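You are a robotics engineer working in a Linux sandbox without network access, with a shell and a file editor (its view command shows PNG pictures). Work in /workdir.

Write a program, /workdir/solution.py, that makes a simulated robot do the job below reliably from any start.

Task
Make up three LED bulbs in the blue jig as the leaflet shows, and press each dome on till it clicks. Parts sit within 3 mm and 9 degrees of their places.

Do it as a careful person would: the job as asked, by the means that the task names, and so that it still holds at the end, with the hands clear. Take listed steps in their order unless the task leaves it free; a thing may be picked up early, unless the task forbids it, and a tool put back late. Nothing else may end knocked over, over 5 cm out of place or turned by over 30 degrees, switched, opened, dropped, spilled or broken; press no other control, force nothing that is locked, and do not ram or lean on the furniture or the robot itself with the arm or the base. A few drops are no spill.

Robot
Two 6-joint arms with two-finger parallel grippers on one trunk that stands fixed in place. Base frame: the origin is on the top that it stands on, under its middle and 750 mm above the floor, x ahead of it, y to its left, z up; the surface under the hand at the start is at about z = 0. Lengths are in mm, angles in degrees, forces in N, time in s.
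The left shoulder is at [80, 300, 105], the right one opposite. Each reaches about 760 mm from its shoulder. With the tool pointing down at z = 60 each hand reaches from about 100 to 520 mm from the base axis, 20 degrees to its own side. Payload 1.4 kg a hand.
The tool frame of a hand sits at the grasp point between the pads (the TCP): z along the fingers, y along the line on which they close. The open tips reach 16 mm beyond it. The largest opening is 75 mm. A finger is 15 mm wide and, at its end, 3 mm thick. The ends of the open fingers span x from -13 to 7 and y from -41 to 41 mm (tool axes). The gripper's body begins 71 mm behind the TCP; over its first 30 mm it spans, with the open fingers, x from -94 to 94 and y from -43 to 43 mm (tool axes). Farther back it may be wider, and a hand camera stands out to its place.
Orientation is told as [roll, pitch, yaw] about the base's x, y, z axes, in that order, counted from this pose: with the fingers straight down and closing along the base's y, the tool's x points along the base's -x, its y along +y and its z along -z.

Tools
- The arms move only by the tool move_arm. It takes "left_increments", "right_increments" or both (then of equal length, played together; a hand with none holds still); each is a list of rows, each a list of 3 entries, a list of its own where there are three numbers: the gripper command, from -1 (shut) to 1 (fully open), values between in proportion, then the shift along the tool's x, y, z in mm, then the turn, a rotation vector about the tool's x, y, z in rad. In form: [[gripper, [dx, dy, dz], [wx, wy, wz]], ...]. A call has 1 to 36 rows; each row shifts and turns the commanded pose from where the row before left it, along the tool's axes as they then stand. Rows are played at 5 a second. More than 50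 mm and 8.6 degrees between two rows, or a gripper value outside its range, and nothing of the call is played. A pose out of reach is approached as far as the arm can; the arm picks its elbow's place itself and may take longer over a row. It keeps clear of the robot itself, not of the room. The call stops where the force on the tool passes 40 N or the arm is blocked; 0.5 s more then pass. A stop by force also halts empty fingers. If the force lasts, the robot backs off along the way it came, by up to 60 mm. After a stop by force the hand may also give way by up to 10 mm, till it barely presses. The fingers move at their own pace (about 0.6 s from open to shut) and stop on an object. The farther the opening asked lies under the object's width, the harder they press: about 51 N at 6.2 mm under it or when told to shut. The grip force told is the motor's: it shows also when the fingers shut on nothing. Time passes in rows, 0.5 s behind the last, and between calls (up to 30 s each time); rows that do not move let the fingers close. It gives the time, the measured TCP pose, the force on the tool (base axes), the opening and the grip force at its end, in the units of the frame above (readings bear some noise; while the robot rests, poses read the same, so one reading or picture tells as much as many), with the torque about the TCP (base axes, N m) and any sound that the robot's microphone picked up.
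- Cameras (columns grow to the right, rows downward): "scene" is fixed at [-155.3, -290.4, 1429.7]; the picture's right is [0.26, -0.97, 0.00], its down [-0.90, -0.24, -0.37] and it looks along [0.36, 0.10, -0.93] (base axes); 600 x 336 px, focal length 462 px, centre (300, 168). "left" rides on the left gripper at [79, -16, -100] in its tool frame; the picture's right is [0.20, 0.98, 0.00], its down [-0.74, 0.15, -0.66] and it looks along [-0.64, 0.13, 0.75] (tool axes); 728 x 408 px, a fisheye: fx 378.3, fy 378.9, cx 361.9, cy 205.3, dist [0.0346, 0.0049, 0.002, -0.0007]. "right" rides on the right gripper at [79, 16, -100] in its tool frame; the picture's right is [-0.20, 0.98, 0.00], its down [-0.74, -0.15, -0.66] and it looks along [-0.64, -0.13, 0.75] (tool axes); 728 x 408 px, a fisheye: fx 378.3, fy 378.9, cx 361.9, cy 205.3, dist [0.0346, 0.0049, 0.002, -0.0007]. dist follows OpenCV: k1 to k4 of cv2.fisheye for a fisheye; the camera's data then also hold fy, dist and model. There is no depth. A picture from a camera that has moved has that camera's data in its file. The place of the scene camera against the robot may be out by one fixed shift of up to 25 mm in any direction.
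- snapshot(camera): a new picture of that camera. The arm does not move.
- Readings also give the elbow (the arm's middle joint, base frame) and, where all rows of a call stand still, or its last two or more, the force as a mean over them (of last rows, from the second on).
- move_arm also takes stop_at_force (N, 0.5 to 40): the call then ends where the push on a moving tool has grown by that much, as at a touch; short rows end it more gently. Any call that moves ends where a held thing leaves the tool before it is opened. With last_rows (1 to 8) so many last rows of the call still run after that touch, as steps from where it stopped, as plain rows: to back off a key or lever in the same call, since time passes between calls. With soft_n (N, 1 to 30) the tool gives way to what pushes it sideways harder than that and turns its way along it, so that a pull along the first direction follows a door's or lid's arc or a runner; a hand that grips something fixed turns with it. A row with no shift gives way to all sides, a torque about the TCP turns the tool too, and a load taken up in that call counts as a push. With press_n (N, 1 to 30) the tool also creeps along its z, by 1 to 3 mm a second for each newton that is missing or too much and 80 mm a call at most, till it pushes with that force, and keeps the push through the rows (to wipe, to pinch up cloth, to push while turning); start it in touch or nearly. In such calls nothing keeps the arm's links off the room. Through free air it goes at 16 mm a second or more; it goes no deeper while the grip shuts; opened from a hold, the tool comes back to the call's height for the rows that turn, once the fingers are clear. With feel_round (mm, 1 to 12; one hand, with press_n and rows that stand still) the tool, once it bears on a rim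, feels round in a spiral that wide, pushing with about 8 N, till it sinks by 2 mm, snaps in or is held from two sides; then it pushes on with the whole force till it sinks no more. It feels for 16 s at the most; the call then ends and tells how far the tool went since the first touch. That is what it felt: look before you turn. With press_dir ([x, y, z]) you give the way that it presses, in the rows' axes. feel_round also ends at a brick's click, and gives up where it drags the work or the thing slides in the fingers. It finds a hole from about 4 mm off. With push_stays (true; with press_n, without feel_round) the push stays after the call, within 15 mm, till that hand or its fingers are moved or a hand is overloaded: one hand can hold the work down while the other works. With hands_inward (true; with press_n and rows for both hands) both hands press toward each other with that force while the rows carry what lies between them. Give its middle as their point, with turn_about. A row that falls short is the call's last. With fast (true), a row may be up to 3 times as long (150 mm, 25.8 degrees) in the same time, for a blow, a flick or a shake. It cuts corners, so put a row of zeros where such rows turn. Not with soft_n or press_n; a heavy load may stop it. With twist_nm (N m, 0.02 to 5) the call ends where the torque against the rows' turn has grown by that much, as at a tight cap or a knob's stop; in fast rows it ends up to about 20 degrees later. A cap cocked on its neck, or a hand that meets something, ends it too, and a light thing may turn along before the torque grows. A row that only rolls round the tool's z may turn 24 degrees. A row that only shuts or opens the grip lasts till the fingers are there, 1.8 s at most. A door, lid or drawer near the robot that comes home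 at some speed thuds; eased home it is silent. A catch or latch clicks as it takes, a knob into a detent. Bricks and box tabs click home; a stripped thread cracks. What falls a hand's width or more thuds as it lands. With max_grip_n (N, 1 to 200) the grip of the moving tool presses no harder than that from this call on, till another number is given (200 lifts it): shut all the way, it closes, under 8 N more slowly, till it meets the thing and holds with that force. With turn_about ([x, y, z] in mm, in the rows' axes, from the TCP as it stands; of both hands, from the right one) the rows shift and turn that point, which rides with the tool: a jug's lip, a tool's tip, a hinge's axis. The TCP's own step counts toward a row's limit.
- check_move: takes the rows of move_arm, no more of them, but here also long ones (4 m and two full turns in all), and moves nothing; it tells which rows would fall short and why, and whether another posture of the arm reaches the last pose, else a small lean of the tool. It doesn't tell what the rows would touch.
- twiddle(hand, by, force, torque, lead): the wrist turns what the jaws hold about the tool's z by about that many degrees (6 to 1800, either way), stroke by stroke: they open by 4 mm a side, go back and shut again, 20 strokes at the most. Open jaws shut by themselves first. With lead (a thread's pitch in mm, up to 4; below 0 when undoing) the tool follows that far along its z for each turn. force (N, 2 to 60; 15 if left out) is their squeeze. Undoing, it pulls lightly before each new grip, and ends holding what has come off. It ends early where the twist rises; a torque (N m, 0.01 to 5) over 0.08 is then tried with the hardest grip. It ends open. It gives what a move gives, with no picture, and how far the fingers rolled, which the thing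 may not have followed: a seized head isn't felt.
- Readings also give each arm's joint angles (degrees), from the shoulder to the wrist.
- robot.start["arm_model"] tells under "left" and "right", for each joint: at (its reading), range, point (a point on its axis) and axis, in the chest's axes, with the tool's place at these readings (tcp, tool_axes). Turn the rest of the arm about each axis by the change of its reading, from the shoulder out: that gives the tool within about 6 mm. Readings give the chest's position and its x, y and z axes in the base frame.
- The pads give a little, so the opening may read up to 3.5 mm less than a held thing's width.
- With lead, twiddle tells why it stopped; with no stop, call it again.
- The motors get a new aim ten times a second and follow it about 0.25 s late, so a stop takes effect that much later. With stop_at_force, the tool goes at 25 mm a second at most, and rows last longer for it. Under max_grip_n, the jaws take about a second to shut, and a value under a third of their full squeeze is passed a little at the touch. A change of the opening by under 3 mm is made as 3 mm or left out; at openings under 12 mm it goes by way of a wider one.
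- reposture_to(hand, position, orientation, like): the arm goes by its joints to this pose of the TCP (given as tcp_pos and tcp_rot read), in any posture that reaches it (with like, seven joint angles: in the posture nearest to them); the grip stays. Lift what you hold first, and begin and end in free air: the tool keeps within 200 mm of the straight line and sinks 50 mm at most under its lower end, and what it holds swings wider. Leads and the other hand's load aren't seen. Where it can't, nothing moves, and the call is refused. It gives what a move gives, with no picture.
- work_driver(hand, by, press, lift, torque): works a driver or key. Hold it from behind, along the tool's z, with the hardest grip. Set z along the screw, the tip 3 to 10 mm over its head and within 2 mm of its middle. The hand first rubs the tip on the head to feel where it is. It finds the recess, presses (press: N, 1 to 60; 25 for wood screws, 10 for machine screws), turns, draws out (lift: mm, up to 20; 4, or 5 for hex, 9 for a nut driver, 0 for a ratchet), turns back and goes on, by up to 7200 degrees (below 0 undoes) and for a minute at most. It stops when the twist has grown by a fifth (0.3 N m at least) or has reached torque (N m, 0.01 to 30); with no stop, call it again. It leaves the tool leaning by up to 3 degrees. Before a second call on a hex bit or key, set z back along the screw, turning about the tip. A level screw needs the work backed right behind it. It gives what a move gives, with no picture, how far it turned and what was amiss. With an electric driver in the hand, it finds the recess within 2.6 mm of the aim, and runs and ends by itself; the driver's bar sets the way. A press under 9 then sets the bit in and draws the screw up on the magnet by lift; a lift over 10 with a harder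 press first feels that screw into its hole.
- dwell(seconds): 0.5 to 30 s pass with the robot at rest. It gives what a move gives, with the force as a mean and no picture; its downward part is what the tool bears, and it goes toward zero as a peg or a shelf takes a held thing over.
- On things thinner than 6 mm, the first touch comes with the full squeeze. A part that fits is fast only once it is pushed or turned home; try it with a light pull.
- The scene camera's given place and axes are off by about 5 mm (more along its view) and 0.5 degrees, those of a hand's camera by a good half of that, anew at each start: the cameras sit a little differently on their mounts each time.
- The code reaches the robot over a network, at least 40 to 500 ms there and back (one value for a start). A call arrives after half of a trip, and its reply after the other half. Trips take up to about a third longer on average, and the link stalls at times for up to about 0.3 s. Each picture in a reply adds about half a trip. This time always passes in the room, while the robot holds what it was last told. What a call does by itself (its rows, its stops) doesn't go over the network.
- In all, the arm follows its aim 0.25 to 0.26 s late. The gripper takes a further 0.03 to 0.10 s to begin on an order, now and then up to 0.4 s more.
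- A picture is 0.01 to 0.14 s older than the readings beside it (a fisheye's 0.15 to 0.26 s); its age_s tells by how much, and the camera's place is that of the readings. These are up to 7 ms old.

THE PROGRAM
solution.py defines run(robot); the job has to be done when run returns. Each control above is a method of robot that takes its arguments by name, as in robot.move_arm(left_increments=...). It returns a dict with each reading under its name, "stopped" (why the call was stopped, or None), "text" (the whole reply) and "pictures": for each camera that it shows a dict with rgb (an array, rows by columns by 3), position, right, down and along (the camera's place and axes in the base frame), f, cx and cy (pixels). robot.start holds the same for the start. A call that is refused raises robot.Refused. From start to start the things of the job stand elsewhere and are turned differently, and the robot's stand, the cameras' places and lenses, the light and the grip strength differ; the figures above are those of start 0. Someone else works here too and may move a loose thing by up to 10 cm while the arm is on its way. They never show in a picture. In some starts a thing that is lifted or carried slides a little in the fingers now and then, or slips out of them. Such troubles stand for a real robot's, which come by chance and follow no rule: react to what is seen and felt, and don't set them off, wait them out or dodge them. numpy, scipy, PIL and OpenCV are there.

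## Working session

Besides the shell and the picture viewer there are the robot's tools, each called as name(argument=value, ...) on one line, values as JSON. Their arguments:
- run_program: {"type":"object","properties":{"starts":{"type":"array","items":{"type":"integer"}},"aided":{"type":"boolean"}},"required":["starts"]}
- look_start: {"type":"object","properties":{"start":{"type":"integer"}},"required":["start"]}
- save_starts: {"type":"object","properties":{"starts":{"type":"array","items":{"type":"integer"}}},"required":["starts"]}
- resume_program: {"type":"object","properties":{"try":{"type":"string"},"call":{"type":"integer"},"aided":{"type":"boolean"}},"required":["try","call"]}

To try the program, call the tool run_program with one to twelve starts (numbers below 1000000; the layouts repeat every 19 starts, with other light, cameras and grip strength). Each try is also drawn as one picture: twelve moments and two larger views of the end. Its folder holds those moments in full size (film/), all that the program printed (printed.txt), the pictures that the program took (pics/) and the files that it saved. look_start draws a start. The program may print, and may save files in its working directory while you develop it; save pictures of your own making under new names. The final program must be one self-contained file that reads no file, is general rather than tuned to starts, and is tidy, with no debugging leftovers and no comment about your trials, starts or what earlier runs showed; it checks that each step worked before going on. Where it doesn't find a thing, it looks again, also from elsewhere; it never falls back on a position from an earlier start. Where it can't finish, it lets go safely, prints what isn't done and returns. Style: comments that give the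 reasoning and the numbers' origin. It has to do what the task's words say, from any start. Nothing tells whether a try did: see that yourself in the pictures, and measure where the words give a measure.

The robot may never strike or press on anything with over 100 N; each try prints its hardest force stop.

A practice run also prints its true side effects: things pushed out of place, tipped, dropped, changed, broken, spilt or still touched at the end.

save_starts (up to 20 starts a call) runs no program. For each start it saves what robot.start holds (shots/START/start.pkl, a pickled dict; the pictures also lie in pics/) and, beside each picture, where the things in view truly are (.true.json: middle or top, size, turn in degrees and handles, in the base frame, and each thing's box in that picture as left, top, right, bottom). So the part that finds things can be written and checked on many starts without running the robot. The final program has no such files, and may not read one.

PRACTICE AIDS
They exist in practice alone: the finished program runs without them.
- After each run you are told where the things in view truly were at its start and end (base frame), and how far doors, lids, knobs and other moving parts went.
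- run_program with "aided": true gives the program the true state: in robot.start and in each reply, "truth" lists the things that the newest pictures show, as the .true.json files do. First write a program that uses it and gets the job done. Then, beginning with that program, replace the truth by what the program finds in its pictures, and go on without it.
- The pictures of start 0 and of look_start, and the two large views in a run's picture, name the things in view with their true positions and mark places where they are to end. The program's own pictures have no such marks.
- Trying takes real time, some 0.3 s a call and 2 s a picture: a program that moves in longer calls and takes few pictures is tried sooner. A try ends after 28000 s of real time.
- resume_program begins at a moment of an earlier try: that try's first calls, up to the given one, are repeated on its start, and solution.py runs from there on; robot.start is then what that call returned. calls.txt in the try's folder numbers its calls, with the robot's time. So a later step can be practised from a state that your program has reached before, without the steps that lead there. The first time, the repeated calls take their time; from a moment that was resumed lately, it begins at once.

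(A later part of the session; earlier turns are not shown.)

```bash
cd /workdir; cat src/i_work.py
```

```text
# ------------------------------------------------------------------- the job

ARRIVAL = 15.0  # mm above the first possible touch at which a part arrives from a swing
HOVER = 6.0     # and at which it is lined up
STEP = 8.0      # mm by which the command runs ahead of a sinking part; blocked, that makes a push of about 6 N
HOME = 2.8      # mm within which a part counts as down on its seat
CIRCLES = (1.5, 2.5, 4.0)  # mm round which a part feels for its hole; the narrowest fit has 0.5 mm of play
TWISTS = (6, 12, 18, 12, 6, 0, -6, -12, -18)  # degrees at which a housing feels for the slots, which forgive about 4


class Carry:
    """One arm carries out one transfer."""

    def __init__(self, scene, plan):
        self.scene, self.plan, self.arm, self.shape = scene, plan, plan.arm, plan.part.shape
        self.grip = GRIPS[self.shape]

    def part(self):
        """The held part as it stands in the room."""
        return Thing(self.shape, self.arm.tool @ self.arm.held.T)

    def tool_for(self, T):
        return T @ inverse(self.arm.held.T)

    def height(self, home):
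        return self.part().T[2, 3] - home[2, 3]

    def holding(self):
        return self.arm.held is not None and abs(self.arm.gap - self.plan.grasp.width + 1) < 4

    def take(self):
        scene, arm, part = self.scene, self.arm, self.plan.part
        arm.opening = self.plan.grasp.opening
        scene.travel(arm, backed_off(self.plan.take))
        view, seen = scene.look(arm), Thing(self.shape, part.T)
        fit(seen, [view], [2, 2, 0.5, 1, 1, 1], scene.things(part))
        sure = belief(seen, [view], scene.things(part))
        note("take", self.shape.name, arm.hand, self.plan.grasp.lean, part.middle, part.tilt, nudge_from(part.T, seen.T), sure)
        if sure < 0.45:
            scene.confirm(part)
            raise Mishap("the %s is not where it was" % self.shape.name)
        T = seen.T @ inverse(part.T) @ self.plan.take
        arm.ease([backed_off(T, 4)], pace=5.0)
        if arm.reach(T, within=1.6) > 4:
            raise Mishap("the fingers met something")
        arm.grip(0, self.grip.force)
        note("gap", arm.gap, self.plan.grasp.width, nudge_from(T, arm.tool))
        scene.lose(part)
        scene.views = []
        # The fingers push the part to the middle between them.
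        T = inverse(arm.tool) @ seen.T
        arm.held = Thing(self.shape, shifted(T, -apply(T, self.plan.grasp.height * EZ)[1] * EY))
        if not self.holding():
            raise Mishap("the fingers missed the %s" % self.shape.name)
        arm.ease([shifted(arm.tool, 18 * EZ)], pace=5.0)

    def study(self, others=()):
        """Takes a picture and measures how the part sits in the fingers, where it may have slid or swung."""
        arm = self.arm
        view, axes = arm.look(self.scene.grain), arm.tool[:3, :3]
        if not self.holding():
            raise Mishap("the %s slipped out" % self.shape.name)
        part = self.part()
        fit(part, [view], [0.6, 0.4, 0.6, 0.3, 0.3 if self.shape is DOME else 0.8, 0.3], others, (4, 3, 2, 1.5), axes)
        # One picture tells little about distance, so it has to favour another hold clearly.
        rated = [(edge_belief(part, [view], others) + 0.08, part)]
        for slide, swing in product((0, 4, 8), (0, -12, 12)):
            part = Thing(self.shape, shifted(turned(self.part().T, turn(axes[:, 1], swing), apply(arm.tool, PINCH)), -slide * EZ))
            fit(part, [view], [2.5, 0.5, 2.5, 0.3, 6, 0.3], others, axes=axes)
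            rated.append((edge_belief(part, [view], others), part))
        part = max(rated, key=lambda pair: pair[0])[1]
        note("held", nudge_from(arm.held.T, inverse(arm.tool) @ part.T), np.array([pair[0] for pair in rated]))
        arm.held.T = inverse(arm.tool) @ part.T
        return view

    def push(self, home, radius=0.0):
        """Aims a step below where the part is, on its way to `home`, circling by `radius`; returns how far it sank."""
        before = self.height(home)
        aim = shifted(home, max(before - STEP, -5) * EZ)
        circle = [shifted(aim, radius * min(1, a / 180, (720 - a) / 180) * level(a)) for a in range(45, 721, 45) if radius]
        self.arm.ease([self.tool_for(T) for T in [aim] + circle], pace=2.5, touching=True)
        note("  push", radius, nudge_from(home, self.part().T))
        return before - self.height(home)

    def lower(self, home):
        """Lowers the part step by step and feels about where it meets something; tells whether it got home."""
        circles, twists, radius, aim = list(CIRCLES), list(TWISTS), 0.0, home
        while True:
            sunk, height = self.push(aim, radius), self.height(home)
            if height < HOME and height + sunk < STEP - 2:
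                return True
            if sunk > 3:
                radius = 0.0
            elif self.shape is HOUSING and 7 < height < 13.5 and twists:  # the pins rest on the holder 11 mm above home
                radius, aim = 0.0, home @ pose(turn(EZ, twists.pop(0)))
            elif circles:
                radius = circles.pop(0)
            else:
                return False

    def let_go(self):
        arm, part = self.arm, self.part()
        arm.grip(self.plan.grasp.opening)
        arm.held = None
        arm.ease([backed_off(arm.tool)], pace=6.0)
        return part

    def set_down(self, T):
        """Puts the part down on the bench at T and finds where it has come to rest."""
        scene, arm = self.scene, self.arm
        scene.travel(arm, self.tool_for(shifted(T, ARRIVAL * EZ)))
        self.study()
        arm.reach(self.tool_for(shifted(T, HOVER * EZ)), within=3.0, tries=2)
        arm.ease([self.tool_for(shifted(T, -1.5 * EZ))], touching=True)
        scene.last_seen = self.let_go().middle
        scene.look(arm)
        scene.spot(self.shape, scene.last_seen, 50)

    def line_up(self, home, nest):
        """Brings the part just above its seat, measuring both in the same picture; returns the seat's pose."""
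        view = self.study([nest])
        fit(nest, [view], [1, 1, 0, 0, 0, 0], [self.part()], reaches=(4, 3, 2, 1.5))
        note("  nest", nest.T[:2, 3] - home[:2, 3], np.array(support(nest, [view], [self.part()])))
        home = pose(home[:3, :3], [*nest.T[:2, 3], home[2, 3]])
        self.arm.reach(self.tool_for(shifted(home, (self.grip.entry + HOVER) * EZ)), within=2.5, tries=3)
        return home

    def press_home(self):
        """Presses the dome ever harder till it clicks; a push fit takes up to about 25 N."""
        arm = self.arm
        for _ in range(3):
            start = arm.tool
            for force in range(5, 36, 3):
                # Gear play lets the reading sink by up to 12 mm; more means that the dome slides through the fingers.
                if arm.clicked or start[2, 3] - arm.tool[2, 3] > 14:
                    break
                arm.press(force, arm.held.at(0))
                note("  press", force, nudge_from(start, arm.tool), arm.clicked)
            arm.press(0, arm.held.at(0))
            if arm.clicked:
                return
            # Let go, it settles square on its seat.
            arm.grip(FULL_GAP)
            arm.reach(start, within=2.0)
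            arm.grip(0, self.grip.force)

    def insert(self):
        """Puts the part into its bulb and lets go of it."""
        arm, home, bulb = self.arm, self.plan.part_at, self.plan.goal.met
        nest, above = Thing(bulb[:2][-1].shape, bulb[:2][-1].T), (self.grip.entry + ARRIVAL) * EZ
        self.scene.travel(arm, self.tool_for(shifted(home, above)))
        arm.clicked = False
        for _ in range(3):
            home = self.line_up(home, nest)
            if self.lower(home):
                break
            arm.ease([self.tool_for(shifted(home, above))], touching=True)
        else:
            raise Mishap("the %s did not go in" % self.shape.name)
        if self.shape is DOME:
            self.press_home()
        self.let_go()


class Job:
    def __init__(self, robot):
        self.scene, self.carry = Scene(robot), None
        self.vain_searches = dict.fromkeys(PARTS, 0)

    def seats(self, shape):
        """A goal for each holder that is ready for this kind of part. The holders' slots run along the jig."""
        grip, R = GRIPS[shape], self.scene.bench.T[:3, :3] @ turn(EZ, 90)
        return [Goal(pose(R, bulb[0].at(grip.seat)), grip.entry + ARRIVAL, bulb, keyed=shape is HOUSING)
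                for bulb in self.scene.bulbs if len(bulb) == PARTS.index(shape) + 1]

    def free_spots(self, part):
        """Poses on the bare board with room for the hand, nearest the jig first."""
        bench = self.scene.bench
        spots = apply(bench.T, grid(np.arange(-75, 170, 40), np.arange(-400, 401, 50), BOARD_TOP))
        room = np.min([thing.distance(spots + 8 * EZ) for thing in self.scene.things(part)], 0)
        spots = spots[(room > 50) & (bench.distance(spots + 60 * EZ) > 45) & (np.linalg.norm(spots - part.middle, axis=1) > 50 * (part.tilt < 6))]
        return [pose(p=spot) for spot in sorted(spots, key=lambda spot: np.linalg.norm(spot - bench.T[:3, 3]))]

    def detour(self, part, seats):
        """A transfer to a place on the board from which the part can go on: upright if that is possible, else lying."""
        shape, rooms, spots = part.shape, self.scene.rooms(), self.free_spots(part)
        tilts = (0,) if shape is HOUSING or part.tilt < 50 else (0, 20, -20, 40, -40)  # from there a flat part drops upright
        upright = []
        for T in spots:
            onward = best_transfer(self.scene.rooms(part), Thing(shape, T), [Goal(goal.T, goal.lift, goal.met) for goal in seats])
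            if onward:
                upright.append(Goal(T, tilts=tilts, cost=onward.cost))
            if len(upright) == 12:
                break
        plan = best_transfer(rooms, part, upright) if upright else None
        lying = [Goal(T, tilts=(FALLEN[shape], -FALLEN[shape]), cost=0.01 * np.linalg.norm(T[:3, 3] - upright[0].T[:3, 3]))
                 for T in spots if upright and part.tilt > 50]
        while lying and not plan:
            plan = best_transfer(rooms, part, lying)
            if not plan:
                break
            lying.remove(plan.goal)
            if not best_transfer(self.scene.rooms(part), Thing(shape, plan.part_at), upright):
                plan = None
        return plan

    def next_transfer(self, shape):
        scene, seats = self.scene, self.seats(shape)
        # Far parts go first: only one arm reaches them, and they should get the holder on that side.
        parts = sorted((part for part in scene.loose if part.shape is shape), key=lambda part: -abs(part.middle[1]))
        for part in parts:
            if part.tilt < 6:
                if shape is HOUSING:
                    scene.find_pins(part)
                plan = best_transfer(scene.rooms(), part, seats)
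                if plan:
                    return plan
        for part in parts:
            plan = self.detour(part, seats)
            if plan:
                return plan
        for part in parts:
            scene.confirm(part)
        raise Mishap("no %s within reach" % shape.name)

    def take_stock(self, shape, seat, views, fastened):
        """Counts a part as seated if the pictures show it so, as loose if they show it askew; tells whether they show it."""
        part, home = self.scene.inspect(shape, seat, views)
        if home and fastened:
            seat.met.append(part if shape is HOUSING else Thing(shape, seat.T))
        elif part:
            self.scene.loose.append(part)
        return part is not None

    def find_lost(self, shape):
        """Looks for all that is missing of the parts still to come, since the hand could run into them."""
        scene = self.scene
        for seat in self.seats(shape):
            if scene.missing(shape) and np.linalg.norm(seat.T[:2, 3] - scene.last_seen[:2]) < 70:
                self.take_stock(shape, seat, scene.watch(seat.T[:3, 3], 90.0), fastened=shape is not DOME)
        for kind in PARTS[PARTS.index(shape):]:
            needed = kind is shape and not any(part.shape is shape for part in scene.loose)
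            while scene.missing(kind) and self.vain_searches[kind] < 1 + 2 * needed:
                self.vain_searches[kind] += not scene.seek(kind)

    def advance(self, shape):
        """Brings one part of this kind a step nearer to its seat."""
        self.find_lost(shape)
        if not self.seats(shape):
            return
        plan = self.next_transfer(shape)
        note("PLAN", shape.name, plan.arm.hand, plan.cost, "lean", plan.grasp.lean, "h", plan.grasp.height, plan.part.middle, plan.part.tilt, "->", plan.part_at[:3, 3], angle(plan.part_at[:3, 2], EZ))
        self.carry = Carry(self.scene, plan)
        self.carry.take()
        if plan.goal.met:
            self.carry.insert()
            self.scene.last_seen = plan.part_at[:3, 3]
            self.take_stock(shape, plan.goal, [self.scene.look(plan.arm)], fastened=shape is not DOME or plan.arm.clicked)
        else:
            self.carry.set_down(plan.part_at)
        self.carry = None
        checkpoint(self)

    def recover(self):
        """After a mishap: puts back what is still held, and leaves the hand empty and clear."""
        if self.carry is None:
            return
        carry, arm = self.carry, self.carry.arm
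        self.scene.shunned += [carry.plan.take, carry.plan.put]
        if carry.holding():
            arm.ease([shifted(arm.tool, 25 * EZ)], pace=5.0)
            carry.set_down(carry.plan.part.T)
        elif arm.held is not None:
            self.scene.last_seen = carry.let_go().middle
        else:
            arm.ease([backed_off(arm.tool, 30)], pace=6.0)
        self.carry = None

    def attempt(self, step, *arguments):
        try:
            self.recover()
            step(*arguments)
        except Mishap as mishap:
            print("Setback:", mishap)

    def work(self):
        scene = self.scene
        for higher in (0, 15, 30):
            if scene.bench is None:
                self.attempt(scene.survey, higher)
                checkpoint(self)
        if scene.bench is None:
            print("Not done: no bulb was made.")
            return
        for shape in PARTS:
            for _ in range(15):
                if self.seats(shape):
                    self.attempt(self.advance, shape)
        for arm in 2 * scene.arms:
            self.attempt(scene.park, arm)
        for name, bulb in zip(("left", "middle", "right"), scene.bulbs):
            if len(bulb) <= len(PARTS):
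                print("Not done: the %s bulb lacks its %s." % (name, ", ".join(shape.name for shape in PARTS[len(bulb) - 1:])))


def run(robot):
    Job(robot).work()
```

```bash
cd /workdir; cat src/g_plan.py
```

```text
# ------------------------------------------------------------------ planning

def hand_balls(hand, gap):
    """The hand as balls (x, y, z, radius) in tool axes; all but the fingers have some millimetres to spare."""
    balls = []
    for z in (13.5, 9, 4, -2, -8, -15, -22, -30, -42, -52):
        x0, x1, thick = (np.interp(-z, -FINGER[:, 0], FINGER[:, k]) for k in (1, 2, 3))
        for x in np.linspace(x0, x1, 3 if z > 0 else 6):
            balls += [(x, side * (gap / 2 + t), z, 0) for side in (1, -1) for t in (0, thick)]
    balls += [(x, y, -73, 20) for x in np.linspace(-80, 7, 5) for y in (-40, -14, 14, 40)]  # the fingers' carriage
    balls += [(-44, 0, z, 38) for z in (-105, -135, -166)]                                  # the motor
    balls += [(88, 17 * INWARD[hand], -110, 27), (55, 10 * INWARD[hand], -135, 18), (20, 0, -150, 18)]  # the camera on its stalk
    return np.array(balls, float)


def link_balls(arm, q):
    """The links from the elbow to the wrist as balls in the room."""
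    _, elbow, fore, wrist = apply(arm.calibration.foot, links(arm.hand, q + arm.calibration.values[:6])[1])
    return np.c_[np.r_[np.linspace(elbow, fore, 6), [(fore + wrist) / 2, wrist]], np.full(8, 46.0)]


def placed(T, balls):
    return np.c_[apply(T, balls[:, :3]), balls[:, 3]]


def rod_distance(points, a, b):
    t = np.clip((points - a) @ (b - a) / np.dot(b - a, b - a), 0, 1)
    return np.linalg.norm(points - a - t[..., None] * (b - a), axis=-1)


# Degrees by which a swing may turn the shoulder, which lifts the hand, and the elbow, which takes it out from the arm's base.
LIFTS = [np.array([0, shoulder, elbow, 0, 0, 0]) for shoulder, elbow in ((0, 0), (6, 0), (13, 0), (22, 0), (34, 0), (0, 18), (8, 30))]


class Room:
    """What one arm has to keep clear of. `shunned` are tool poses at which something went wrong before."""

    def __init__(self, bench, things, arm, other_q, surcharge=0.0, shunned=()):
        self.bench, self.things, self.arm, self.surcharge, self.shunned = bench, things, arm, surcharge, shunned
        other = arm.partner
        self.other = np.r_[link_balls(other, other_q), placed(other.calibration.tool(other_q), hand_balls(other.hand, FULL_GAP)[-26:])]
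        self.other_tcp = other.calibration.tool(other_q)[:3, 3]

    def gaps(self, balls, things):
        """For each set of balls, the least gap to these things."""
        points, least = balls[..., :3], np.full(balls.shape[:-1], 50.0)
        for thing in things:
            near = np.sum((points - thing.middle) ** 2, -1) < 110 ** 2
            least[near] = np.minimum(least[near], thing.distance(points[near]) - balls[near][:, 3])
        return least.min(-1)

    def clearance(self, path, gap, load=None, met=()):
        """For joint angles along a path: the gap to the ground and the things `met` on purpose, and the gap to all else."""
        arm, own = self.arm, hand_balls(self.arm.hand, gap)
        if load is not None:
            own = np.r_[own, np.c_[load, np.zeros(len(load))]]
        balls = np.array([np.r_[placed(arm.calibration.tool(q), own), link_balls(arm, q)] for q in path])
        points, radii = balls[..., :3], balls[..., 3]
        close = np.minimum((self.bench.distance(points) - radii).min(-1), self.gaps(balls, met))
        rest = np.minimum(self.bench.bounds(points), np.linalg.norm(points[..., :2], axis=-1) - 60)  # the trunk's mast
        for hand in HANDS:
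            rest = np.minimum(rest, rod_distance(points, arm_base(hand) * [1, 1, 0], arm_base(hand)) - 70)
        rest = np.minimum(rest, np.linalg.norm(points - self.other_tcp, axis=-1) - 50) - radii
        coarse = balls[:, ::-1][:, :len(own) + 8 - 200]
        for k, q in enumerate(path):  # the hand against its own upper arm
            shoulder, elbow = links(arm.hand, q)[1][:2]
            rest[k, :-8] = np.minimum(rest[k, :-8], rod_distance(points[k, :-8], shoulder, elbow) - 48 - radii[k, :-8])
        to_other = np.linalg.norm(coarse[..., None, :3] - self.other[:, :3], axis=-1) - coarse[..., 3:] - self.other[:, 3]
        rest = np.minimum(rest.min(-1), to_other.min((1, 2)) - 10)
        return close, np.minimum(rest, self.gaps(balls, [thing for thing in self.things if thing not in met]))

    def route(self, goal, gap, load=None, cruise=0.0):
        """Stations for a swing to these joint angles, lifted to pass over things and above the height `cruise`. None if there is no way."""
        start, best = self.arm.q, (-np.inf, None)
        tips = np.r_[hand_balls(self.arm.hand, gap)[:12, :3], np.zeros((0, 3)) if load is None else load]
        ends = [self.arm.calibration.tool(q)[:3, 3] for q in (start, goal)]
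        at_ends = np.minimum(*self.clearance([start, goal], gap, load))
        for up, down in sorted(product(LIFTS, repeat=2), key=np.sum):
            stations = [start, start - up, goal - down, goal]
            path = np.vstack([np.linspace(a, b, int(abs(b - a).max() / 2.5) + 2)[1:] for a, b in zip(stations, stations[1:])])
            if min(map(joint_room, path)) < min(0.5, joint_room(start)):
                continue
            # The arm cuts corners and trails, so the margin grows with the distance from either end.
            tools = np.array([self.arm.calibration.tool(q) for q in path])
            away = np.linalg.norm(tools[:, None, :3, 3] - ends, axis=-1)
            slack = np.min(np.minimum(*self.clearance(path, gap, load)) - np.minimum((at_ends - 2 + 0.3 * away).min(1), 22))
            lowest_point = (tools[:, 2, :3] @ tips.T).min(1) + tools[:, 2, 3]
            slack = min(slack, max(np.min(lowest_point - np.minimum(0.7 * away.min(1), cruise)) / 5, -5))
            if slack > best[0]:
                best = (slack, stations[1:])
            if slack >= 0:
                break
        return best[1] if best[0] > -10 else None


class Grip:
    """How a kind of part is held and put in."""

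    def __init__(self, heights, force, seat, entry):
        self.heights, self.force = heights, force  # mm up its axis: the usual place, then one for a part that has fallen over
        self.seat = seat    # mm of its origin above the holder's when it is home
        self.entry = entry  # mm above that at which it first can touch


GRIPS = {HOUSING: Grip((56.0, 11.0), 35.0, 8.0, 18.0),  # by the short cylinder under its rim, or by its cap
         DRIVER: Grip((18.0, 22.0), 20.0, 48.0, 26.0),  # by its post, above the small components
         PLATE: Grip((9.3, 1.0), 25.0, 61.0, 14.3),     # by its boss, the tips just off the LEDs, or by its rim
         DOME: Grip((16.0, 18.2), 40.0, 68.0, 6.0)}     # by its equator, firmly enough to be pressed home in this hold
BACK_OFF = 42.0  # mm from the grasp at which the open tips are clear of any part
HEADINGS = range(0, 360, 15)


class Grasp:
    """A way to hold a part: `height` mm up its axis, the fingers leaning against that axis by `lean`."""

    def __init__(self, shape, height, lean):
        self.shape, self.height, self.lean = shape, height, lean
        radii = np.arange(0, shape.radius + 1, 0.2)
        near = np.stack(np.broadcast_arrays(radii[:, None], 0.0, height + np.array([-1.0, 0.0, 5.0])), -1)
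        self.width = 2 * radii[(shape.distance(near) < 0.2).any(1)].max()
        self.opening = min(self.width + 18, FULL_GAP)

    def tool(self, T, heading):
        """The tool's pose on a part at T."""
        return T @ tool_pose(self.height * EZ, heading, self.lean) @ pose(p=-PINCH)


def backed_off(T, by=BACK_OFF):
    """The tool drawn back between its own axis and the vertical."""
    return shifted(T, by * unit(EZ - T[:3, 2]))


def strain(q):
    """A cost for working at these joint angles, infinite near a joint's stop or with the elbow nearly straight."""
    if joint_room(q) < 3 or q[2] < 32:
        return np.inf
    return max(0, 15 - joint_room(q)) * 0.5 + max(0, 60 - q[2]) * 0.2 + abs(q[5]) * 0.03 + abs(q[4] - 90) * 0.05


def visit_cost(room, grasp, T, lift, met):
    """Cost of coming to a grasp at T and leaving it, one way with the part lifted by `lift`; infinite if it would touch."""
    if T[2, 2] > -0.45 or abs(T[2, 1]) > 0.45:
        return np.inf
    path = []
    for way in (T, backed_off(T), shifted(T, lift * EZ), backed_off(T, BACK_OFF / 2)):
        path.append(room.arm.calibration.joints(way))
        if strain(path[-1]) == np.inf:
            return np.inf
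    close, rest = room.clearance(path, grasp.opening, met=met)
    if min(close[[0, 1, 3]]) < 0.8 or rest.min() < 3:
        return np.inf
    failures = sum(distance < 25 and degrees < 20 for distance, degrees in (apart(T, other) for other in room.shunned))
    return max(map(strain, path)) + max(0, 16 - rest.min()) + max(0, 2 - close[0]) + 8 * failures


class Goal:
    """Where a part is to go: its pose, about whose z it may be turned unless `keyed`, and what it meets there."""

    def __init__(self, T, lift=15.0, met=(), keyed=False, tilts=(0,), cost=0.0):
        self.T, self.lift, self.met, self.keyed, self.tilts, self.cost = T, lift, met, keyed, tilts, cost

    def poses(self, shape):
        """Each allowed pose as (heading of the tool on the part, the part's pose)."""
        for heading, tilt in product(HEADINGS, self.tilts):
            R = turn(level(heading + 90), tilt)
            yield heading, self.T @ pose(R, lowest(shape, R) * EZ - shape.height / 2 * R[:, 2] * [1, 1, 0])


class Transfer:
    """One arm takes a part with a grasp at the tool pose `take`, and sets it down with the tool at `put`."""

    def __init__(self, cost, arm, part, grasp, take, put, goal):
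        self.cost, self.arm, self.part, self.grasp, self.take, self.put, self.goal = cost, arm, part, grasp, take, put, goal
        self.part_at = put @ inverse(take) @ part.T


def best_transfer(rooms, part, goals):
    """The cheapest way to bring a part to one of these goals in one grasp, or None."""
    fallen, best = part.tilt > 50, None
    # At a lean of 10 to 15 degrees the fingertips are right under the wrist, so a push does not make them skid.
    # Beyond 30 the seat is also out of the camera's sight.
    leans = range(-130, 140, 10) if fallen else range(-10, 40, 10) if goals[0].met else range(-40, 70, 10)
    leans = sorted(leans, key=lambda lean: abs(lean - 16))
    # Headings count from the way the part leans, unless its pins set them.
    frame = part.T if part.tilt < 5 or goals[0].keyed else part.T @ pose(turn(EZ, bearing(part.T[2, :3])))
    touched = [part] + [thing for thing in rooms[0].things if thing.distance(apply(part.T, part.shape.skin)).min() < 2.5]
    for height, lean, room in product(GRIPS[part.shape].heights[:1 + fallen], leans, rooms):
        cost = (0.0 if fallen else 0.15 * abs(lean - 16)) + room.surcharge
        if best and cost > best.cost:
            continue
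        grasp = Grasp(part.shape, height, lean)
        takes = {h: visit_cost(room, grasp, grasp.tool(frame, h), 15.0, touched) for h in HEADINGS}
        for goal in goals:
            if cost + goal.cost + min(takes.values()) >= (best.cost if best else np.inf):
                continue
            for heading, T in goal.poses(part.shape):
                h = min((heading, (heading + 180) % 360) if goal.keyed else HEADINGS, key=takes.get)
                total = cost + goal.cost + takes[h] + 0.1 * angle(T[:3, 2], EZ) * (T[2, 2] > 0.5)
                if total < (best.cost if best else np.inf):
                    total += visit_cost(room, grasp, grasp.tool(T, heading), goal.lift, [*goal.met, part])
                    if total < (best.cost if best else np.inf):
                        best = Transfer(total, room.arm, part, grasp, grasp.tool(frame, h), grasp.tool(T, heading), goal)
    return best
```

```bash
cd /workdir; cat src/h_job.py; cat dev/hooks.py
```

```text
# ----------------------------------------------------------------- the scene

# First looks, as (x, y inward from the arm's own base, z, heading inward, lean): between them they cover the bench
# from both sides, turn every joint for the calibration, and stay well above the tallest part (78 mm).
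SURVEY = [(330, 0, 150, 0, 8), (210, -10, 140, -5, 0), (240, 0, 140, 80, 0), (330, 50, 130, 60, 12), (240, 110, 140, -75, 0),
          (190, 170, 140, 30, 3), (250, 260, 150, 50, 7), (340, 230, 160, 20, 15), (370, 190, 135, -40, 14),
          (300, 150, 125, 10, 25), (370, 40, 150, -65, 12)]
SURVEY_RIGHT_END = [(350, -180, 150, -20, 10), (230, -220, 140, -50, 3), (240, -130, 140, 60, 0)]  # on the left is a wall


class Scene:
    """What stands where, and how the arms get about and look at it."""

    def __init__(self, robot):
        self.arms = [Arm(robot, hand) for hand in HANDS]
        self.arms[0].partner, self.arms[1].partner = self.arms[::-1]
        self.loose = []
        self.bulbs = []    # for each holder a list: the holder and the parts that are seated in it
        self.views = []    # the pictures taken since anything last moved
        self.shunned = []  # tool poses at which something went wrong
        self.grain = self.bench = self.last_seen = None

    def things(self, but=None):
        return [thing for thing in self.bench.stands + self.loose + sum(self.bulbs, []) if thing is not but]

    def missing(self, shape):
        return len(self.bulbs) - sum(thing.shape is shape for thing in self.things())

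    def lose(self, part):
        self.loose.remove(part)
        self.views, self.last_seen = self.views[-3:], part.middle

    # ---- moving about

    def parked(self, arm):
        return arm.calibration.joints(tool_pose([260, -310 * INWARD[arm.hand], 200], 0, 18))

    def at_rest(self, arm):
        return abs(arm.q - self.parked(arm)).max() < 3

    def rooms(self, but=None):
        """Each arm's room while the other is parked; changing arms costs a little."""
        return [Room(self.bench, self.things(but), arm, self.parked(arm.partner), 2.0 * self.at_rest(arm), self.shunned) for arm in self.arms]

    def route(self, arm, q, other_q):
        load = None if arm.held is None else apply(arm.held.T, arm.held.shape.skin)
        # Any loose part may have been moved, so the way leads above the tallest of them wherever it stood.
        cruise = BOARD_TOP + 10 + max([part.shape.height for part in self.loose], default=0)
        return Room(self.bench, self.things(), arm, other_q).route(q, max(arm.gap, arm.opening), load, cruise)

    def swing(self, arm, q):
        stations = self.route(arm, q, arm.partner.q)
        if stations is None:
            raise Mishap("no free way")
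        arm.swing(stations)

    def park(self, arm):
        if not self.at_rest(arm):
            self.swing(arm, self.parked(arm))

    def travel(self, arm, T):
        self.park(arm.partner)
        self.swing(arm, arm.joints(T))

    # ---- looking

    def look(self, arm):
        self.views = self.views[-39:] + [arm.look(self.grain)]
        return self.views[-1]

    def watch(self, point, distance=100.0, earlier=()):
        """A list with a picture of a point `distance` beyond the fingers, from another side than the earlier views; empty if out of sight."""
        sights = [unit(view.eye - point) for view in earlier if np.linalg.norm(view.eye - point) < distance + 160]
        choices = []
        for room, heading, lean, back in product(self.rooms(), range(0, 360, 30), (0, 15, 30, 45), (0, 40, 100)):
            T = tool_pose(point, heading, lean) @ pose(p=[10, 0, -distance - back])
            q, sight = room.arm.calibration.joints(T), unit(apply(T, room.arm.calibration.mount[:3, 3]) - point)
            if T[2, 3] > 105 and strain(q) < np.inf:
                sameness = sum(max(0, 50 - angle(sight, other)) for other in sights)
                choices.append((strain(q) + 2 * room.surcharge + 0.1 * abs(lean - 20) + 0.1 * back + 0.4 * sameness, room, q))
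        for _, room, q in sorted(choices, key=lambda choice: choice[0]):
            arm = room.arm
            if np.min(room.clearance([q], arm.gap)) > 15 and self.route(arm, q, self.parked(arm.partner)):
                self.park(arm.partner)
                self.swing(arm, q)
                return [self.look(arm)]
        return []

    def survey(self, higher):
        """Calibrates the arms and finds the jig and the parts."""
        for arm in self.arms[::-1]:
            s = INWARD[arm.hand]
            for x, y, z, heading, lean in SURVEY_RIGHT_END * (s > 0) + SURVEY:
                arm.swing([arm.calibration.joints(tool_pose([x, s * (y - 300), z + higher], s * heading, lean + higher / 3))])
                self.look(arm)
            arm.swing([self.parked(arm)])
        calibrate(self.views, [arm.calibration for arm in self.arms])
        note("calibrated", *[arm.calibration.values for arm in self.arms])
        self.bench = find_bench(self.views)
        if self.bench is None:
            raise Mishap("the jig was not found")
        self.bulbs, self.last_seen = [[holder] for holder in self.bench.holders], self.bench.T[:3, 3]
        self.grain = merged_grain(self.views)
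        for fallen, shape in product((False, True), PARTS):
            if self.missing(shape):
                self.loose += search(shape, self.views, self.bench, self.bench.places(), self.things(), fallen)[:self.missing(shape)]
        note("found", *["%s %s t%d %.2f" % (part.shape.name[:2], part.middle.round(), part.tilt, part.sure) for part in self.loose])

    def confirm(self, part):
        """Looks at a loose part from two more sides and measures it anew; if it isn't really there, it counts as lost."""
        views = self.watch(part.middle)
        views += self.watch(part.middle, earlier=views)
        sure, seen = settle(Thing(part.shape, part.T), views, self.bench, self.things(part))
        note("confirm", part.shape.name, sure, seen.middle, seen.tilt)
        if sure > BORNE_OUT:
            part.T, part.views = seen.T, part.views + views
        else:
            self.lose(part)
        return sure > BORNE_OUT

    def spot(self, shape, near, radius):
        """Searches the present views round a place for one missing part; tells whether a closer look bears it out."""
        around = self.bench.places()
        around = around[np.linalg.norm(around[:, :2] - near[:2], axis=1) < radius]
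        found = [part for fallen in (False, True) for part in search(shape, self.views, self.bench, around, self.things(), fallen)]
        note("spot", shape.name, near, *["%s t%d %.2f" % (part.middle.round(), part.tilt, part.sure) for part in found])
        for part in sorted(found, key=lambda part: -part.sure)[:3]:
            self.loose.append(part)
            if self.confirm(part):
                return True
        return False

    def seek(self, shape):
        """Finds one missing part, looking first round the place where one was lost and then all over the bench."""
        near = self.last_seen
        tour = sorted(apply(self.bench.T, grid(np.arange(-140, 200, 110), np.arange(-495, 500, 110))), key=lambda place: np.linalg.norm(place - near))
        for place in [near] + [near + 75 * level(a) for a in range(0, 360, 90)] + tour:
            place = place * [1, 1, 0] + (BOARD_TOP + 10) * EZ
            if self.bench.bounds(place) > 0 and self.watch(place, 150.0, self.views[-2:]) and self.spot(shape, place, 130):
                return True
        return False

    def inspect(self, shape, seat, views):
        """Looks for a part on or just above its seat, from more sides if need be. Returns it (or None) and whether it is home."""
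        for looks_left in (2, 1, 0):
            rated = []
            for share in (0, 0.3, 0.6, 1):
                part = Thing(shape, shifted(seat.T, share * GRIPS[shape].entry * EZ))
                fit(part, views, [1.5, 1.5, 2, 3, 3, 0], seat.met)
                rated.append((seated_belief(part, views, seat.met) - 0.05 * (share > 0), part))
            sure, part = max(rated, key=lambda pair: pair[0])
            there = sure > 0.45  # seated parts rate 0.55 to 0.85, empty seats 0.35 at most
            off = np.linalg.norm(part.middle - Thing(shape, seat.T).middle)
            note("inspect", shape.name, sure, off, part.tilt)
            if (there and off < 3.5 and part.tilt < 7) or not looks_left:
                break
            views = views + self.watch(part.middle, 70.0, views)
        part.views = views
        return part if there else None, there and off < 3.5 and part.tilt < 7

    def find_pins(self, housing):
        """Turns the housing's frame so that its x runs through the pins."""
        for looks_left in range(5, -1, -1):
            degrees, lead = pin_bearing(housing, housing.views, self.things(housing))
            note("pins", wrap(bearing(housing.T[:3, 0]) + degrees, 180), lead)
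            if lead > 0.2 or not looks_left:  # wrong directions lead by 0.1 at most
                break
            housing.views = housing.views + self.watch(housing.at(8), earlier=housing.views)
        housing.T = housing.T @ pose(turn(EZ, degrees))


# ---- development hooks
import pickle,os,time,traceback
np.set_printoptions(precision=2,suppress=True,linewidth=200)
NOW=[0];VIEWS=[];LOG=[];CALLS=[0];OUT=open('log.txt','w');TRUTH=[None];JOB=[None];RESUME=None
def note(*a): print('[%d v%d]'%(CALLS[0],len(VIEWS)-1),*[round(float(x),2) if isinstance(x,(float,np.floating)) else x for x in a],file=OUT,flush=True)
_print=print
def print(*a,**k):
    _print(*a,**k)
    if 'file' not in k: note('PRINT',*a)
_look=Arm.look
def _l(self,*a,**k):
    v=_look(self,*a,**k);v.index=len(VIEWS);v.marks=[];v.truth=TRUTH[0];v.call=CALLS[0];VIEWS.append(v)
    for o in VIEWS[:-40]: o._steepness=o._edge_map=None
    return v
Arm.look=_l
_fit=fit
def fit(thing,views,*a,**k):
    _fit(thing,views,*a,**k)
    if len(views)==1 and hasattr(views[0],'marks'): views[0].marks.append((thing.shape.name,thing.T.copy()))
class Counted:
    def __init__(s,r):
        s._r=r;s.start=r.start;s.Refused=r.Refused
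        if len(r.start.get('pictures',{}))<3: s.start=dict(r.start,pictures=pickle.load(open('/workdir/shots/0/start.pkl','rb'))['pictures'])
    def __getattr__(s,n):
        f=getattr(s._r,n)
        def g(**k):
            CALLS[0]+=1;r=f(**k);s.last=r;NOW[0]=r.get('time');TRUTH[0]=r.get('truth')
            for key in r:
                if not key.startswith(('left_','right_','chest')) and 'joints allow' not in key and key not in('taken','time','stopped','text','pictures','truth'): note('KEY',key,r[key])
            if r.get('stopped'): note('STOPPED',r['stopped'])
            return r
        return g
def vdict(v): return dict(rgb=cv2.imencode('.png',v.rgb)[1],hand=v.hand,q=v.q,gap=v.gap,nudge=v.nudge,T=v.T,focal=v.focal,centre=v.centre,dist=v.dist,marks=v.marks,truth=v.truth,call=v.call)
STATES={}
def dump():
    pickle.dump(dict(views=[vdict(v) for v in VIEWS],cal={v.hand:(v.calibration.values,v.calibration.given_mount) for v in VIEWS},states=STATES,log=LOG),open('views.pkl','wb'))
SHAPES={s.name:s for s in (*PARTS,HOLDER,CUP,PEDESTAL)}
def checkpoint(job):
    sc=job.scene
    if sc.bench is None: return
    th=lambda t:None if t is None else dict(t.__dict__,shape=t.shape.name,views=[v.index for v in t.views])
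    if 'grain' not in STATES: STATES['grain']=(sc.grain.detail,sc.grain.weight,sc.grain.corner)
    STATES[CALLS[0]]=pickle.dumps(dict(vain={k.name:v for k,v in job.vain_searches.items()},n=len(VIEWS),holders=[th(t) for t in sc.bench.holders],loose=[th(t) for t in sc.loose],bulbs=[[th(t) for t in b] for b in sc.bulbs],views=[v.index for v in sc.views],
        rest={k:v for k,v in sc.__dict__.items() if k not in('arms','loose','bulbs','views','grain','bench')},
        arms=[dict({k:v for k,v in a.__dict__.items() if k not in('robot','partner','calibration','held','reply')},held=th(a.held)) for a in sc.arms]))
    note('CHECKPOINT',CALLS[0],'cpu %.0f'%time.process_time(),'sim',NOW[0])
def load_state(job,run,call):
    D=pickle.load(open('/workdir/runs/%s/views.pkl'%run,'rb'));S=pickle.loads(D['states'][call]);sc=job.scene;cal={}
    for a in sc.arms:
        v,a.calibration.given_mount=D['cal'][a.hand];a.calibration.set(v);cal[a.hand]=a.calibration
    for i,d in enumerate(D['views'][:S['n']]):
        v=View(dict(rgb=cv2.imdecode(d['rgb'],1),f=d['focal'][0],fy=d['focal'][1],cx=d['centre'][0],cy=d['centre'][1],dist=d['dist']),cal[d['hand']],d['q'],d['gap']);v.nudge=d['nudge'];v.place();v.index=i;v.marks=d['marks'];v.truth=d['truth'];v.call=d['call'];VIEWS.append(v)
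    def th(d):
        if d is None: return None
        t=Thing(SHAPES[d['shape']],d['T']);t.__dict__.update({k:v for k,v in d.items() if k!='shape'});t.views=[VIEWS[i] for i in t.views];return t
    CALLS[0]=call;sc.grain=Grain(*D['states']['grain']);sc.bench=Bench([th(t) for t in S['holders']]);sc.loose=[th(t) for t in S['loose']];sc.bulbs=[[h]+[th(t) for t in b if t['shape']!='holder'] for h,b in zip(sc.bench.holders,S['bulbs'])]
    sc.views=[VIEWS[i] for i in S['views']];sc.__dict__.update(S['rest'])
    for a,d in zip(sc.arms,S['arms']): d['held']=th(d['held']);a.__dict__.update(d)
    job.vain_searches.update({SHAPES[k]:v for k,v in S.get('vain',{}).items()})
def rd(a): r=a.reply;return np.array(r[a.hand+'_contact_force'])
def run(robot):
    job=Job(Counted(robot))
    if RESUME: load_state(job,*RESUME)
    try: job.work()
    except Exception:
        note('CRASH',traceback.format_exc());raise
    finally: dump()
```

```bash
cd /workdir; cat src/e_find.py
```

```text
# ------------------------------------------------------------------- search

def grid(xs, ys, z=0.0):
    return np.stack(np.broadcast_arrays(np.asarray(xs, float)[:, None], np.asarray(ys, float)[None], z), -1).reshape(-1, 3)


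def vote(views, colour, points):
    """For each point, the share of the near views of it in which it has that colour."""
    yes, count = np.zeros((2, len(points)))
    for view in views:
        uv = view.project(points)
        seen = view.inside(uv) & (np.linalg.norm(points - view.eye, axis=-1) < 400) & (sample(view.hand_mask(), uv) == 0)
        if seen.any():
            yes += seen * sample(view.mask(colour), uv)
            count += seen
    return yes / np.maximum(count, 1)


def nearest_views(views, thing, count=6):
    def remoteness(view):
        return np.linalg.norm(view.eye - thing.middle) + 150 * sample(view.hand_mask(), view.project(thing.middle))

    return sorted((view for view in views if view.shows(thing.middle, 0) and remoteness(view) < 450), key=remoteness)[:count]


def scan(shape, R, views, origins):
    """How well the pictures bear out the edges of a shape, turned by R, at each of these neighbouring origins."""
    thing = Thing(shape, pose(R, origins.mean(0)))
    total, weight = np.zeros(len(origins)), np.full(len(origins), 0.2)
    for view in nearest_views(views, thing, 4):
        points, tangents = thing.contour(view, 9.0)
        if len(points) < 8:
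            continue
        along = view.project(points + 0.1 * tangents) - view.project(points)
        layer = np.round(np.arctan2(along[:, 0], -along[:, 1]) / (np.pi / 8)).astype(int) % 8
        uv = view.project(points + (origins - thing.T[:3, 3])[:, None])
        seen = view.inside(uv)
        u, v = np.moveaxis((uv + 0.5).astype(int) * seen[..., None], -1, 0)
        seen &= view.hand_mask()[v, u] == 0
        total += np.mean(view.edge_map()[layer, v, u] * seen, 1) / 255
        weight += seen.mean(1)
    return total / weight


def guesses(shape, R, views, origins):
    """The best of these origins in each square of 48 mm, as (score, thing)."""
    squares, found = origins[:, 0] // 48 * 1000 + origins[:, 1] // 48, []
    for square in np.unique(squares):
        members = origins[squares == square]
        scores = scan(shape, R, views, members)
        found.append((scores.max(), Thing(shape, pose(R, members[scores.argmax()]))))
    return found


def best_apart(scored, count):
    """The best things that differ from each other in place or lean."""
    kept = []
    for score, thing in sorted(scored, key=lambda pair: -pair[0]):
        if len(kept) < count and score > 0.25 and not any(
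                np.linalg.norm(thing.middle - other.middle) < 14 and angle(thing.axis, other.axis) < 25 for other in kept):
            kept.append(thing)
    return kept


# ------------------------------------------------------------ the workplace

def box_distance(points, middle, half):
    d = abs(points - middle) - half
    return np.linalg.norm(np.maximum(d, 0), axis=-1) + np.minimum(d.max(-1), 0)


class Bench:
    """The board and what is fixed to it. Measures are in the jig's frame: x away from the robot, y to the left."""

    JIG_TOP, JIG_HALF, HOLDER_PITCH = 32.0, np.array([37.5, 140.0]), 95.0
    BOARD_MIDDLE, BOARD_HALF = np.array([45.0, 0.0]), np.array([155.0, 440.0])

    def __init__(self, holders):
        left, middle, right = (holder.T[:3, 3] * [1, 1, 0] for holder in holders)
        self.T = pose(turn(EZ, bearing(left - right) - 90), (left + middle + right) / 3)
        self.holders = holders
        self.pedestals = [Thing(PEDESTAL, self.T @ pose(p=[-10, y, BOARD_TOP])) for y in (-210, -285, -360)]
        self.stands = self.pedestals + [Thing(CUP, self.T @ pose(p=[-10, y, BOARD_TOP])) for y in (215, 290, 365)]

    def off_board(self, points):
        """How far points lie outside the board's outline; below zero inside."""
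        return box_distance(apply(inverse(self.T), points)[..., :2], self.BOARD_MIDDLE, self.BOARD_HALF)

    def ground(self, points):
        """Height of what a thing would stand on at these places."""
        z = np.where(self.off_board(points) < 0, BOARD_TOP, 0.0)
        z[box_distance(apply(inverse(self.T), points)[..., :2], 0, self.JIG_HALF) < 0] = self.JIG_TOP
        for pedestal in self.pedestals:
            z[np.linalg.norm(points[..., :2] - pedestal.T[:2, 3], axis=-1) < PEDESTAL.radius] = BOARD_TOP + PEDESTAL.height
        return z

    def distance(self, points):
        """Distance to the table, the board and the jig's block."""
        local = apply(inverse(self.T), points)
        board = box_distance(local, [*self.BOARD_MIDDLE, 0], [*self.BOARD_HALF, BOARD_TOP])
        return np.minimum(np.minimum(board, box_distance(local, 0, [*self.JIG_HALF, self.JIG_TOP])), points[..., 2])

    def bounds(self, points):
        """Distance to where the hands must not go: the leaflet behind the board, and the wall beyond its left end."""
        x, y, z = np.moveaxis(apply(inverse(self.T), points), -1, 0)
        # The leaflet (420 wide, up to 50 off the middle) stands 10 mm behind the board and leans back by 27 degrees.
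        leaflet = np.maximum((208 - x) * np.cos(np.radians(25)) + z * np.sin(np.radians(25)), abs(y) - 270)
        return np.minimum(leaflet, self.BOARD_HALF[1] + 170 - y)

    def places(self):
        """Where a loose part may be: the board and a hand's width round it, every 4 mm."""
        places = apply(self.T, grid(np.arange(-200, 260, 4), np.arange(-560, 560, 4)))
        return places[self.bounds(places) > 5]


def find_bench(views):
    """The jig: three holders in a row, with blue between them. None if the views don't show that."""
    holders = best_apart(guesses(HOLDER, np.eye(3), views, grid(np.arange(150, 500, 4), np.arange(-420, 420, 4), Bench.JIG_TOP)), 9)
    for holder in holders:
        fit(holder, nearest_views(views, holder), [5, 5, 0, 0, 0, 0], reaches=(8, 6, 4, 3, 2, 1.5))
    for row in combinations(sorted(holders, key=lambda holder: -holder.T[1, 3]), 3):
        a, b, c = (holder.T[:3, 3] for holder in row)
        if (np.linalg.norm(a + c - 2 * b) < 5 and abs(np.linalg.norm(a - c) - 2 * Bench.HOLDER_PITCH) < 5
                and vote(views, blue_mask, np.array([a + b, b + c]) / 2).mean() > 0.2):
            return Bench(list(row))
    return None


# ---------------------------------------------------------- finding the parts

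# Each part's colour, and a ring on it (radius, height) that shows this colour from most sides.
LOOKS = {HOUSING: (pale_mask, 18.0, 50.0), DRIVER: (green_mask, 13.0, 1.0), PLATE: (pale_mask, 12.0, 2.0), DOME: (pale_mask, 15.0, 20.0)}
# Degrees by which a part leans when it has fallen over, from the two corners of its outline that then touch.
FALLEN = {HOUSING: 74.0, DRIVER: 113.0, PLATE: 139.0, DOME: 100.0}
BORNE_OUT = 0.5  # true parts get 0.6 to 0.9 of their edges borne out, chance patterns under 0.4


def lowest(shape, R):
    """How far below its origin a part reaches when turned by R."""
    depth = np.max(shape.outline[:, 0] * np.hypot(R[0, 2], R[1, 2]) - shape.outline[:, 1] * R[2, 2])
    return max(depth, shape.ball[1] - shape.ball[0] * R[2, 2]) if shape.ball and R[2, 2] < 0.5 else depth


def colour_share(shape, R, views, origins):
    colour, radius, height = LOOKS[shape]
    ring = np.array([radius * level(a) + height * EZ for a in range(0, 360, 90)]) @ R.T
    return vote(views, colour, (origins[:, None] + ring).reshape(-1, 3)).reshape(len(origins), -1).mean(1)


def edge_belief(thing, views, others):
    """How well edges bear out a thing, from 0 to 1; a single view counts for a little less."""
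    shares = support(thing, views, others)
    # The housing's inner edges are white on white, so a third of them never show.
    return np.sum(shares) / (len(shares) + 0.15) * (1.3 if thing.shape is HOUSING else 1.0)


def belief(part, views, others):
    """How well edges and colour bear out a loose part."""
    coloured = colour_share(part.shape, part.T[:3, :3], views, part.T[None, :3, 3])[0]
    return edge_belief(part, views, others) * min(1.0, coloured / 0.4)


def seated_belief(part, views, others):
    """The same in a housing, which hides the usual colours. A plate's rim looks like the bare step, so its LEDs must show."""
    leds = apply(part.T, [17.5 * level(a) + 2 * EZ for a in range(0, 360, 7)])
    return edge_belief(part, views, others) * (min(1.0, vote(views, yellow_mask, leds).mean() / 0.1) if part.shape is PLATE else 1.0)


def search(shape, views, bench, places, known, fallen=False):
    """Parts of this shape that stand, or else lie, at these places and aren't known yet; the surest first."""
    for thing in known:
        if thing.shape is not PEDESTAL:
            places = places[np.linalg.norm(places[:, :2] - thing.middle[:2], axis=1) > thing.shape.radius]
    turns = [turn(EZ, a) @ turn(EY, FALLEN[shape]) for a in range(0, 360, 15)] if fallen else [np.eye(3)]
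    height = LOOKS[shape][2]
    places = places * [1, 1, 0] + (bench.ground(places) + lowest(shape, turns[0]) + height * turns[0][2, 2])[:, None] * EZ
    places = places[colour_share(shape, turns[0], views, places - height * turns[0][:, 2]) > (0.1 if fallen else 0.25)]
    scored = [pair for R in turns for pair in guesses(shape, R, views, places - height * R[:, 2])]
    found = []
    rated = [settle(thing, views, bench, known) for thing in best_apart(scored, 9)]
    for sure, thing in sorted(rated, key=lambda pair: -pair[0]):
        if sure > BORNE_OUT and not any(overlap(thing, other) for other in found + known):
            found.append(thing)
            thing.sure, thing.views = sure, list(views)
    return found


def settle(guess, views, bench, others):
    """Fits a guess; one that overhangs the board's edge may have tipped over it, so that is tried too."""
    tries, p = [guess], guess.T[:3, 3]
    if guess.tilt < 45 and abs(bench.off_board(p)) < guess.shape.outline[1, 0]:
        outward = unit([bench.off_board(p + e) - bench.off_board(p - e) for e in np.eye(3)])
        for degrees in (14, 24, 34):
            R = turn(np.cross(EZ, outward), degrees)
            tries.append(Thing(guess.shape, pose(R, guess.middle - guess.shape.height / 2 * R[:, 2])))
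            tries[-1].T[2, 3] = lowest(guess.shape, R)
    near = nearest_views(views, guess)
    for thing in tries:
        fit(thing, near, [5, 5, 3, 8, 8, 8], others, reaches=(10, 8, 6, 4, 3, 2, 2))
    return max(((belief(thing, near, others), thing) for thing in tries), key=lambda pair: pair[0])


def overlap(a, b):
    return min(b.distance(apply(a.T, a.shape.skin)).min(), a.distance(apply(b.T, b.shape.skin)).min()) < -2.5 or (
        a.shape in PARTS and b.shape in PARTS and np.linalg.norm(a.middle - b.middle) < 0.8 * min(a.shape.radius, b.shape.radius))


def pin_bearing(housing, views, others):
    """Degrees from the housing's own x to its two bayonet pins, and by how much that beats any other direction."""
    angles = np.arange(0, 360, 3)
    pins = apply(housing.T, [11.7 * level(a) + 6.5 * EZ for a in angles])  # 2 mm studs on the cap
    ring = np.array([level(a)[:2] for a in range(0, 360, 30)])
    total = np.zeros(len(angles))
    for view in views:
        uv, distance = view.project(pins), np.linalg.norm(housing.at(0) - view.eye)
        seen = view.inside(uv, 8) & (sample(view.hand_mask(), uv) == 0) & (distance < 450)
        for thing in [housing] + others:
            if seen.any():
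                seen[seen] = ~thing.hides(pins[seen], view.eye)
        if seen.sum() > 10:
            # A pin mirrors the ceiling and the cap mirrors the wood, so it differs in blueness as well as in brightness.
            tones = np.log(cv2.GaussianBlur(view.rgb.astype(np.float32), (0, 0), 0.8) + 20) @ np.float32([[0.33, 2], [0.34, 0], [0.33, -2]])
            unlike = sample(tones, uv)[:, None] - sample(tones, uv[:, None] + (1.2 + 2.4 * view.focal[0] / distance) * ring)
            # A spot differs from its surroundings on all sides; an edge does not.
            spot = np.minimum(np.linalg.norm(unlike[:, :6] + unlike[:, 6:], axis=-1).min(1) / 2, 1.5 * np.linalg.norm(unlike, axis=-1).min(1))
            total += seen * (np.minimum(spot, 0.25) - np.median(spot[seen]))
    score = ndimage.gaussian_filter1d(total.reshape(2, -1).sum(0), 1.2, mode="wrap")
    best = angles[score.argmax()]
    return best, score.max() - score[abs(wrap(angles[:len(score)] - best, 180)) > 20].max()
```

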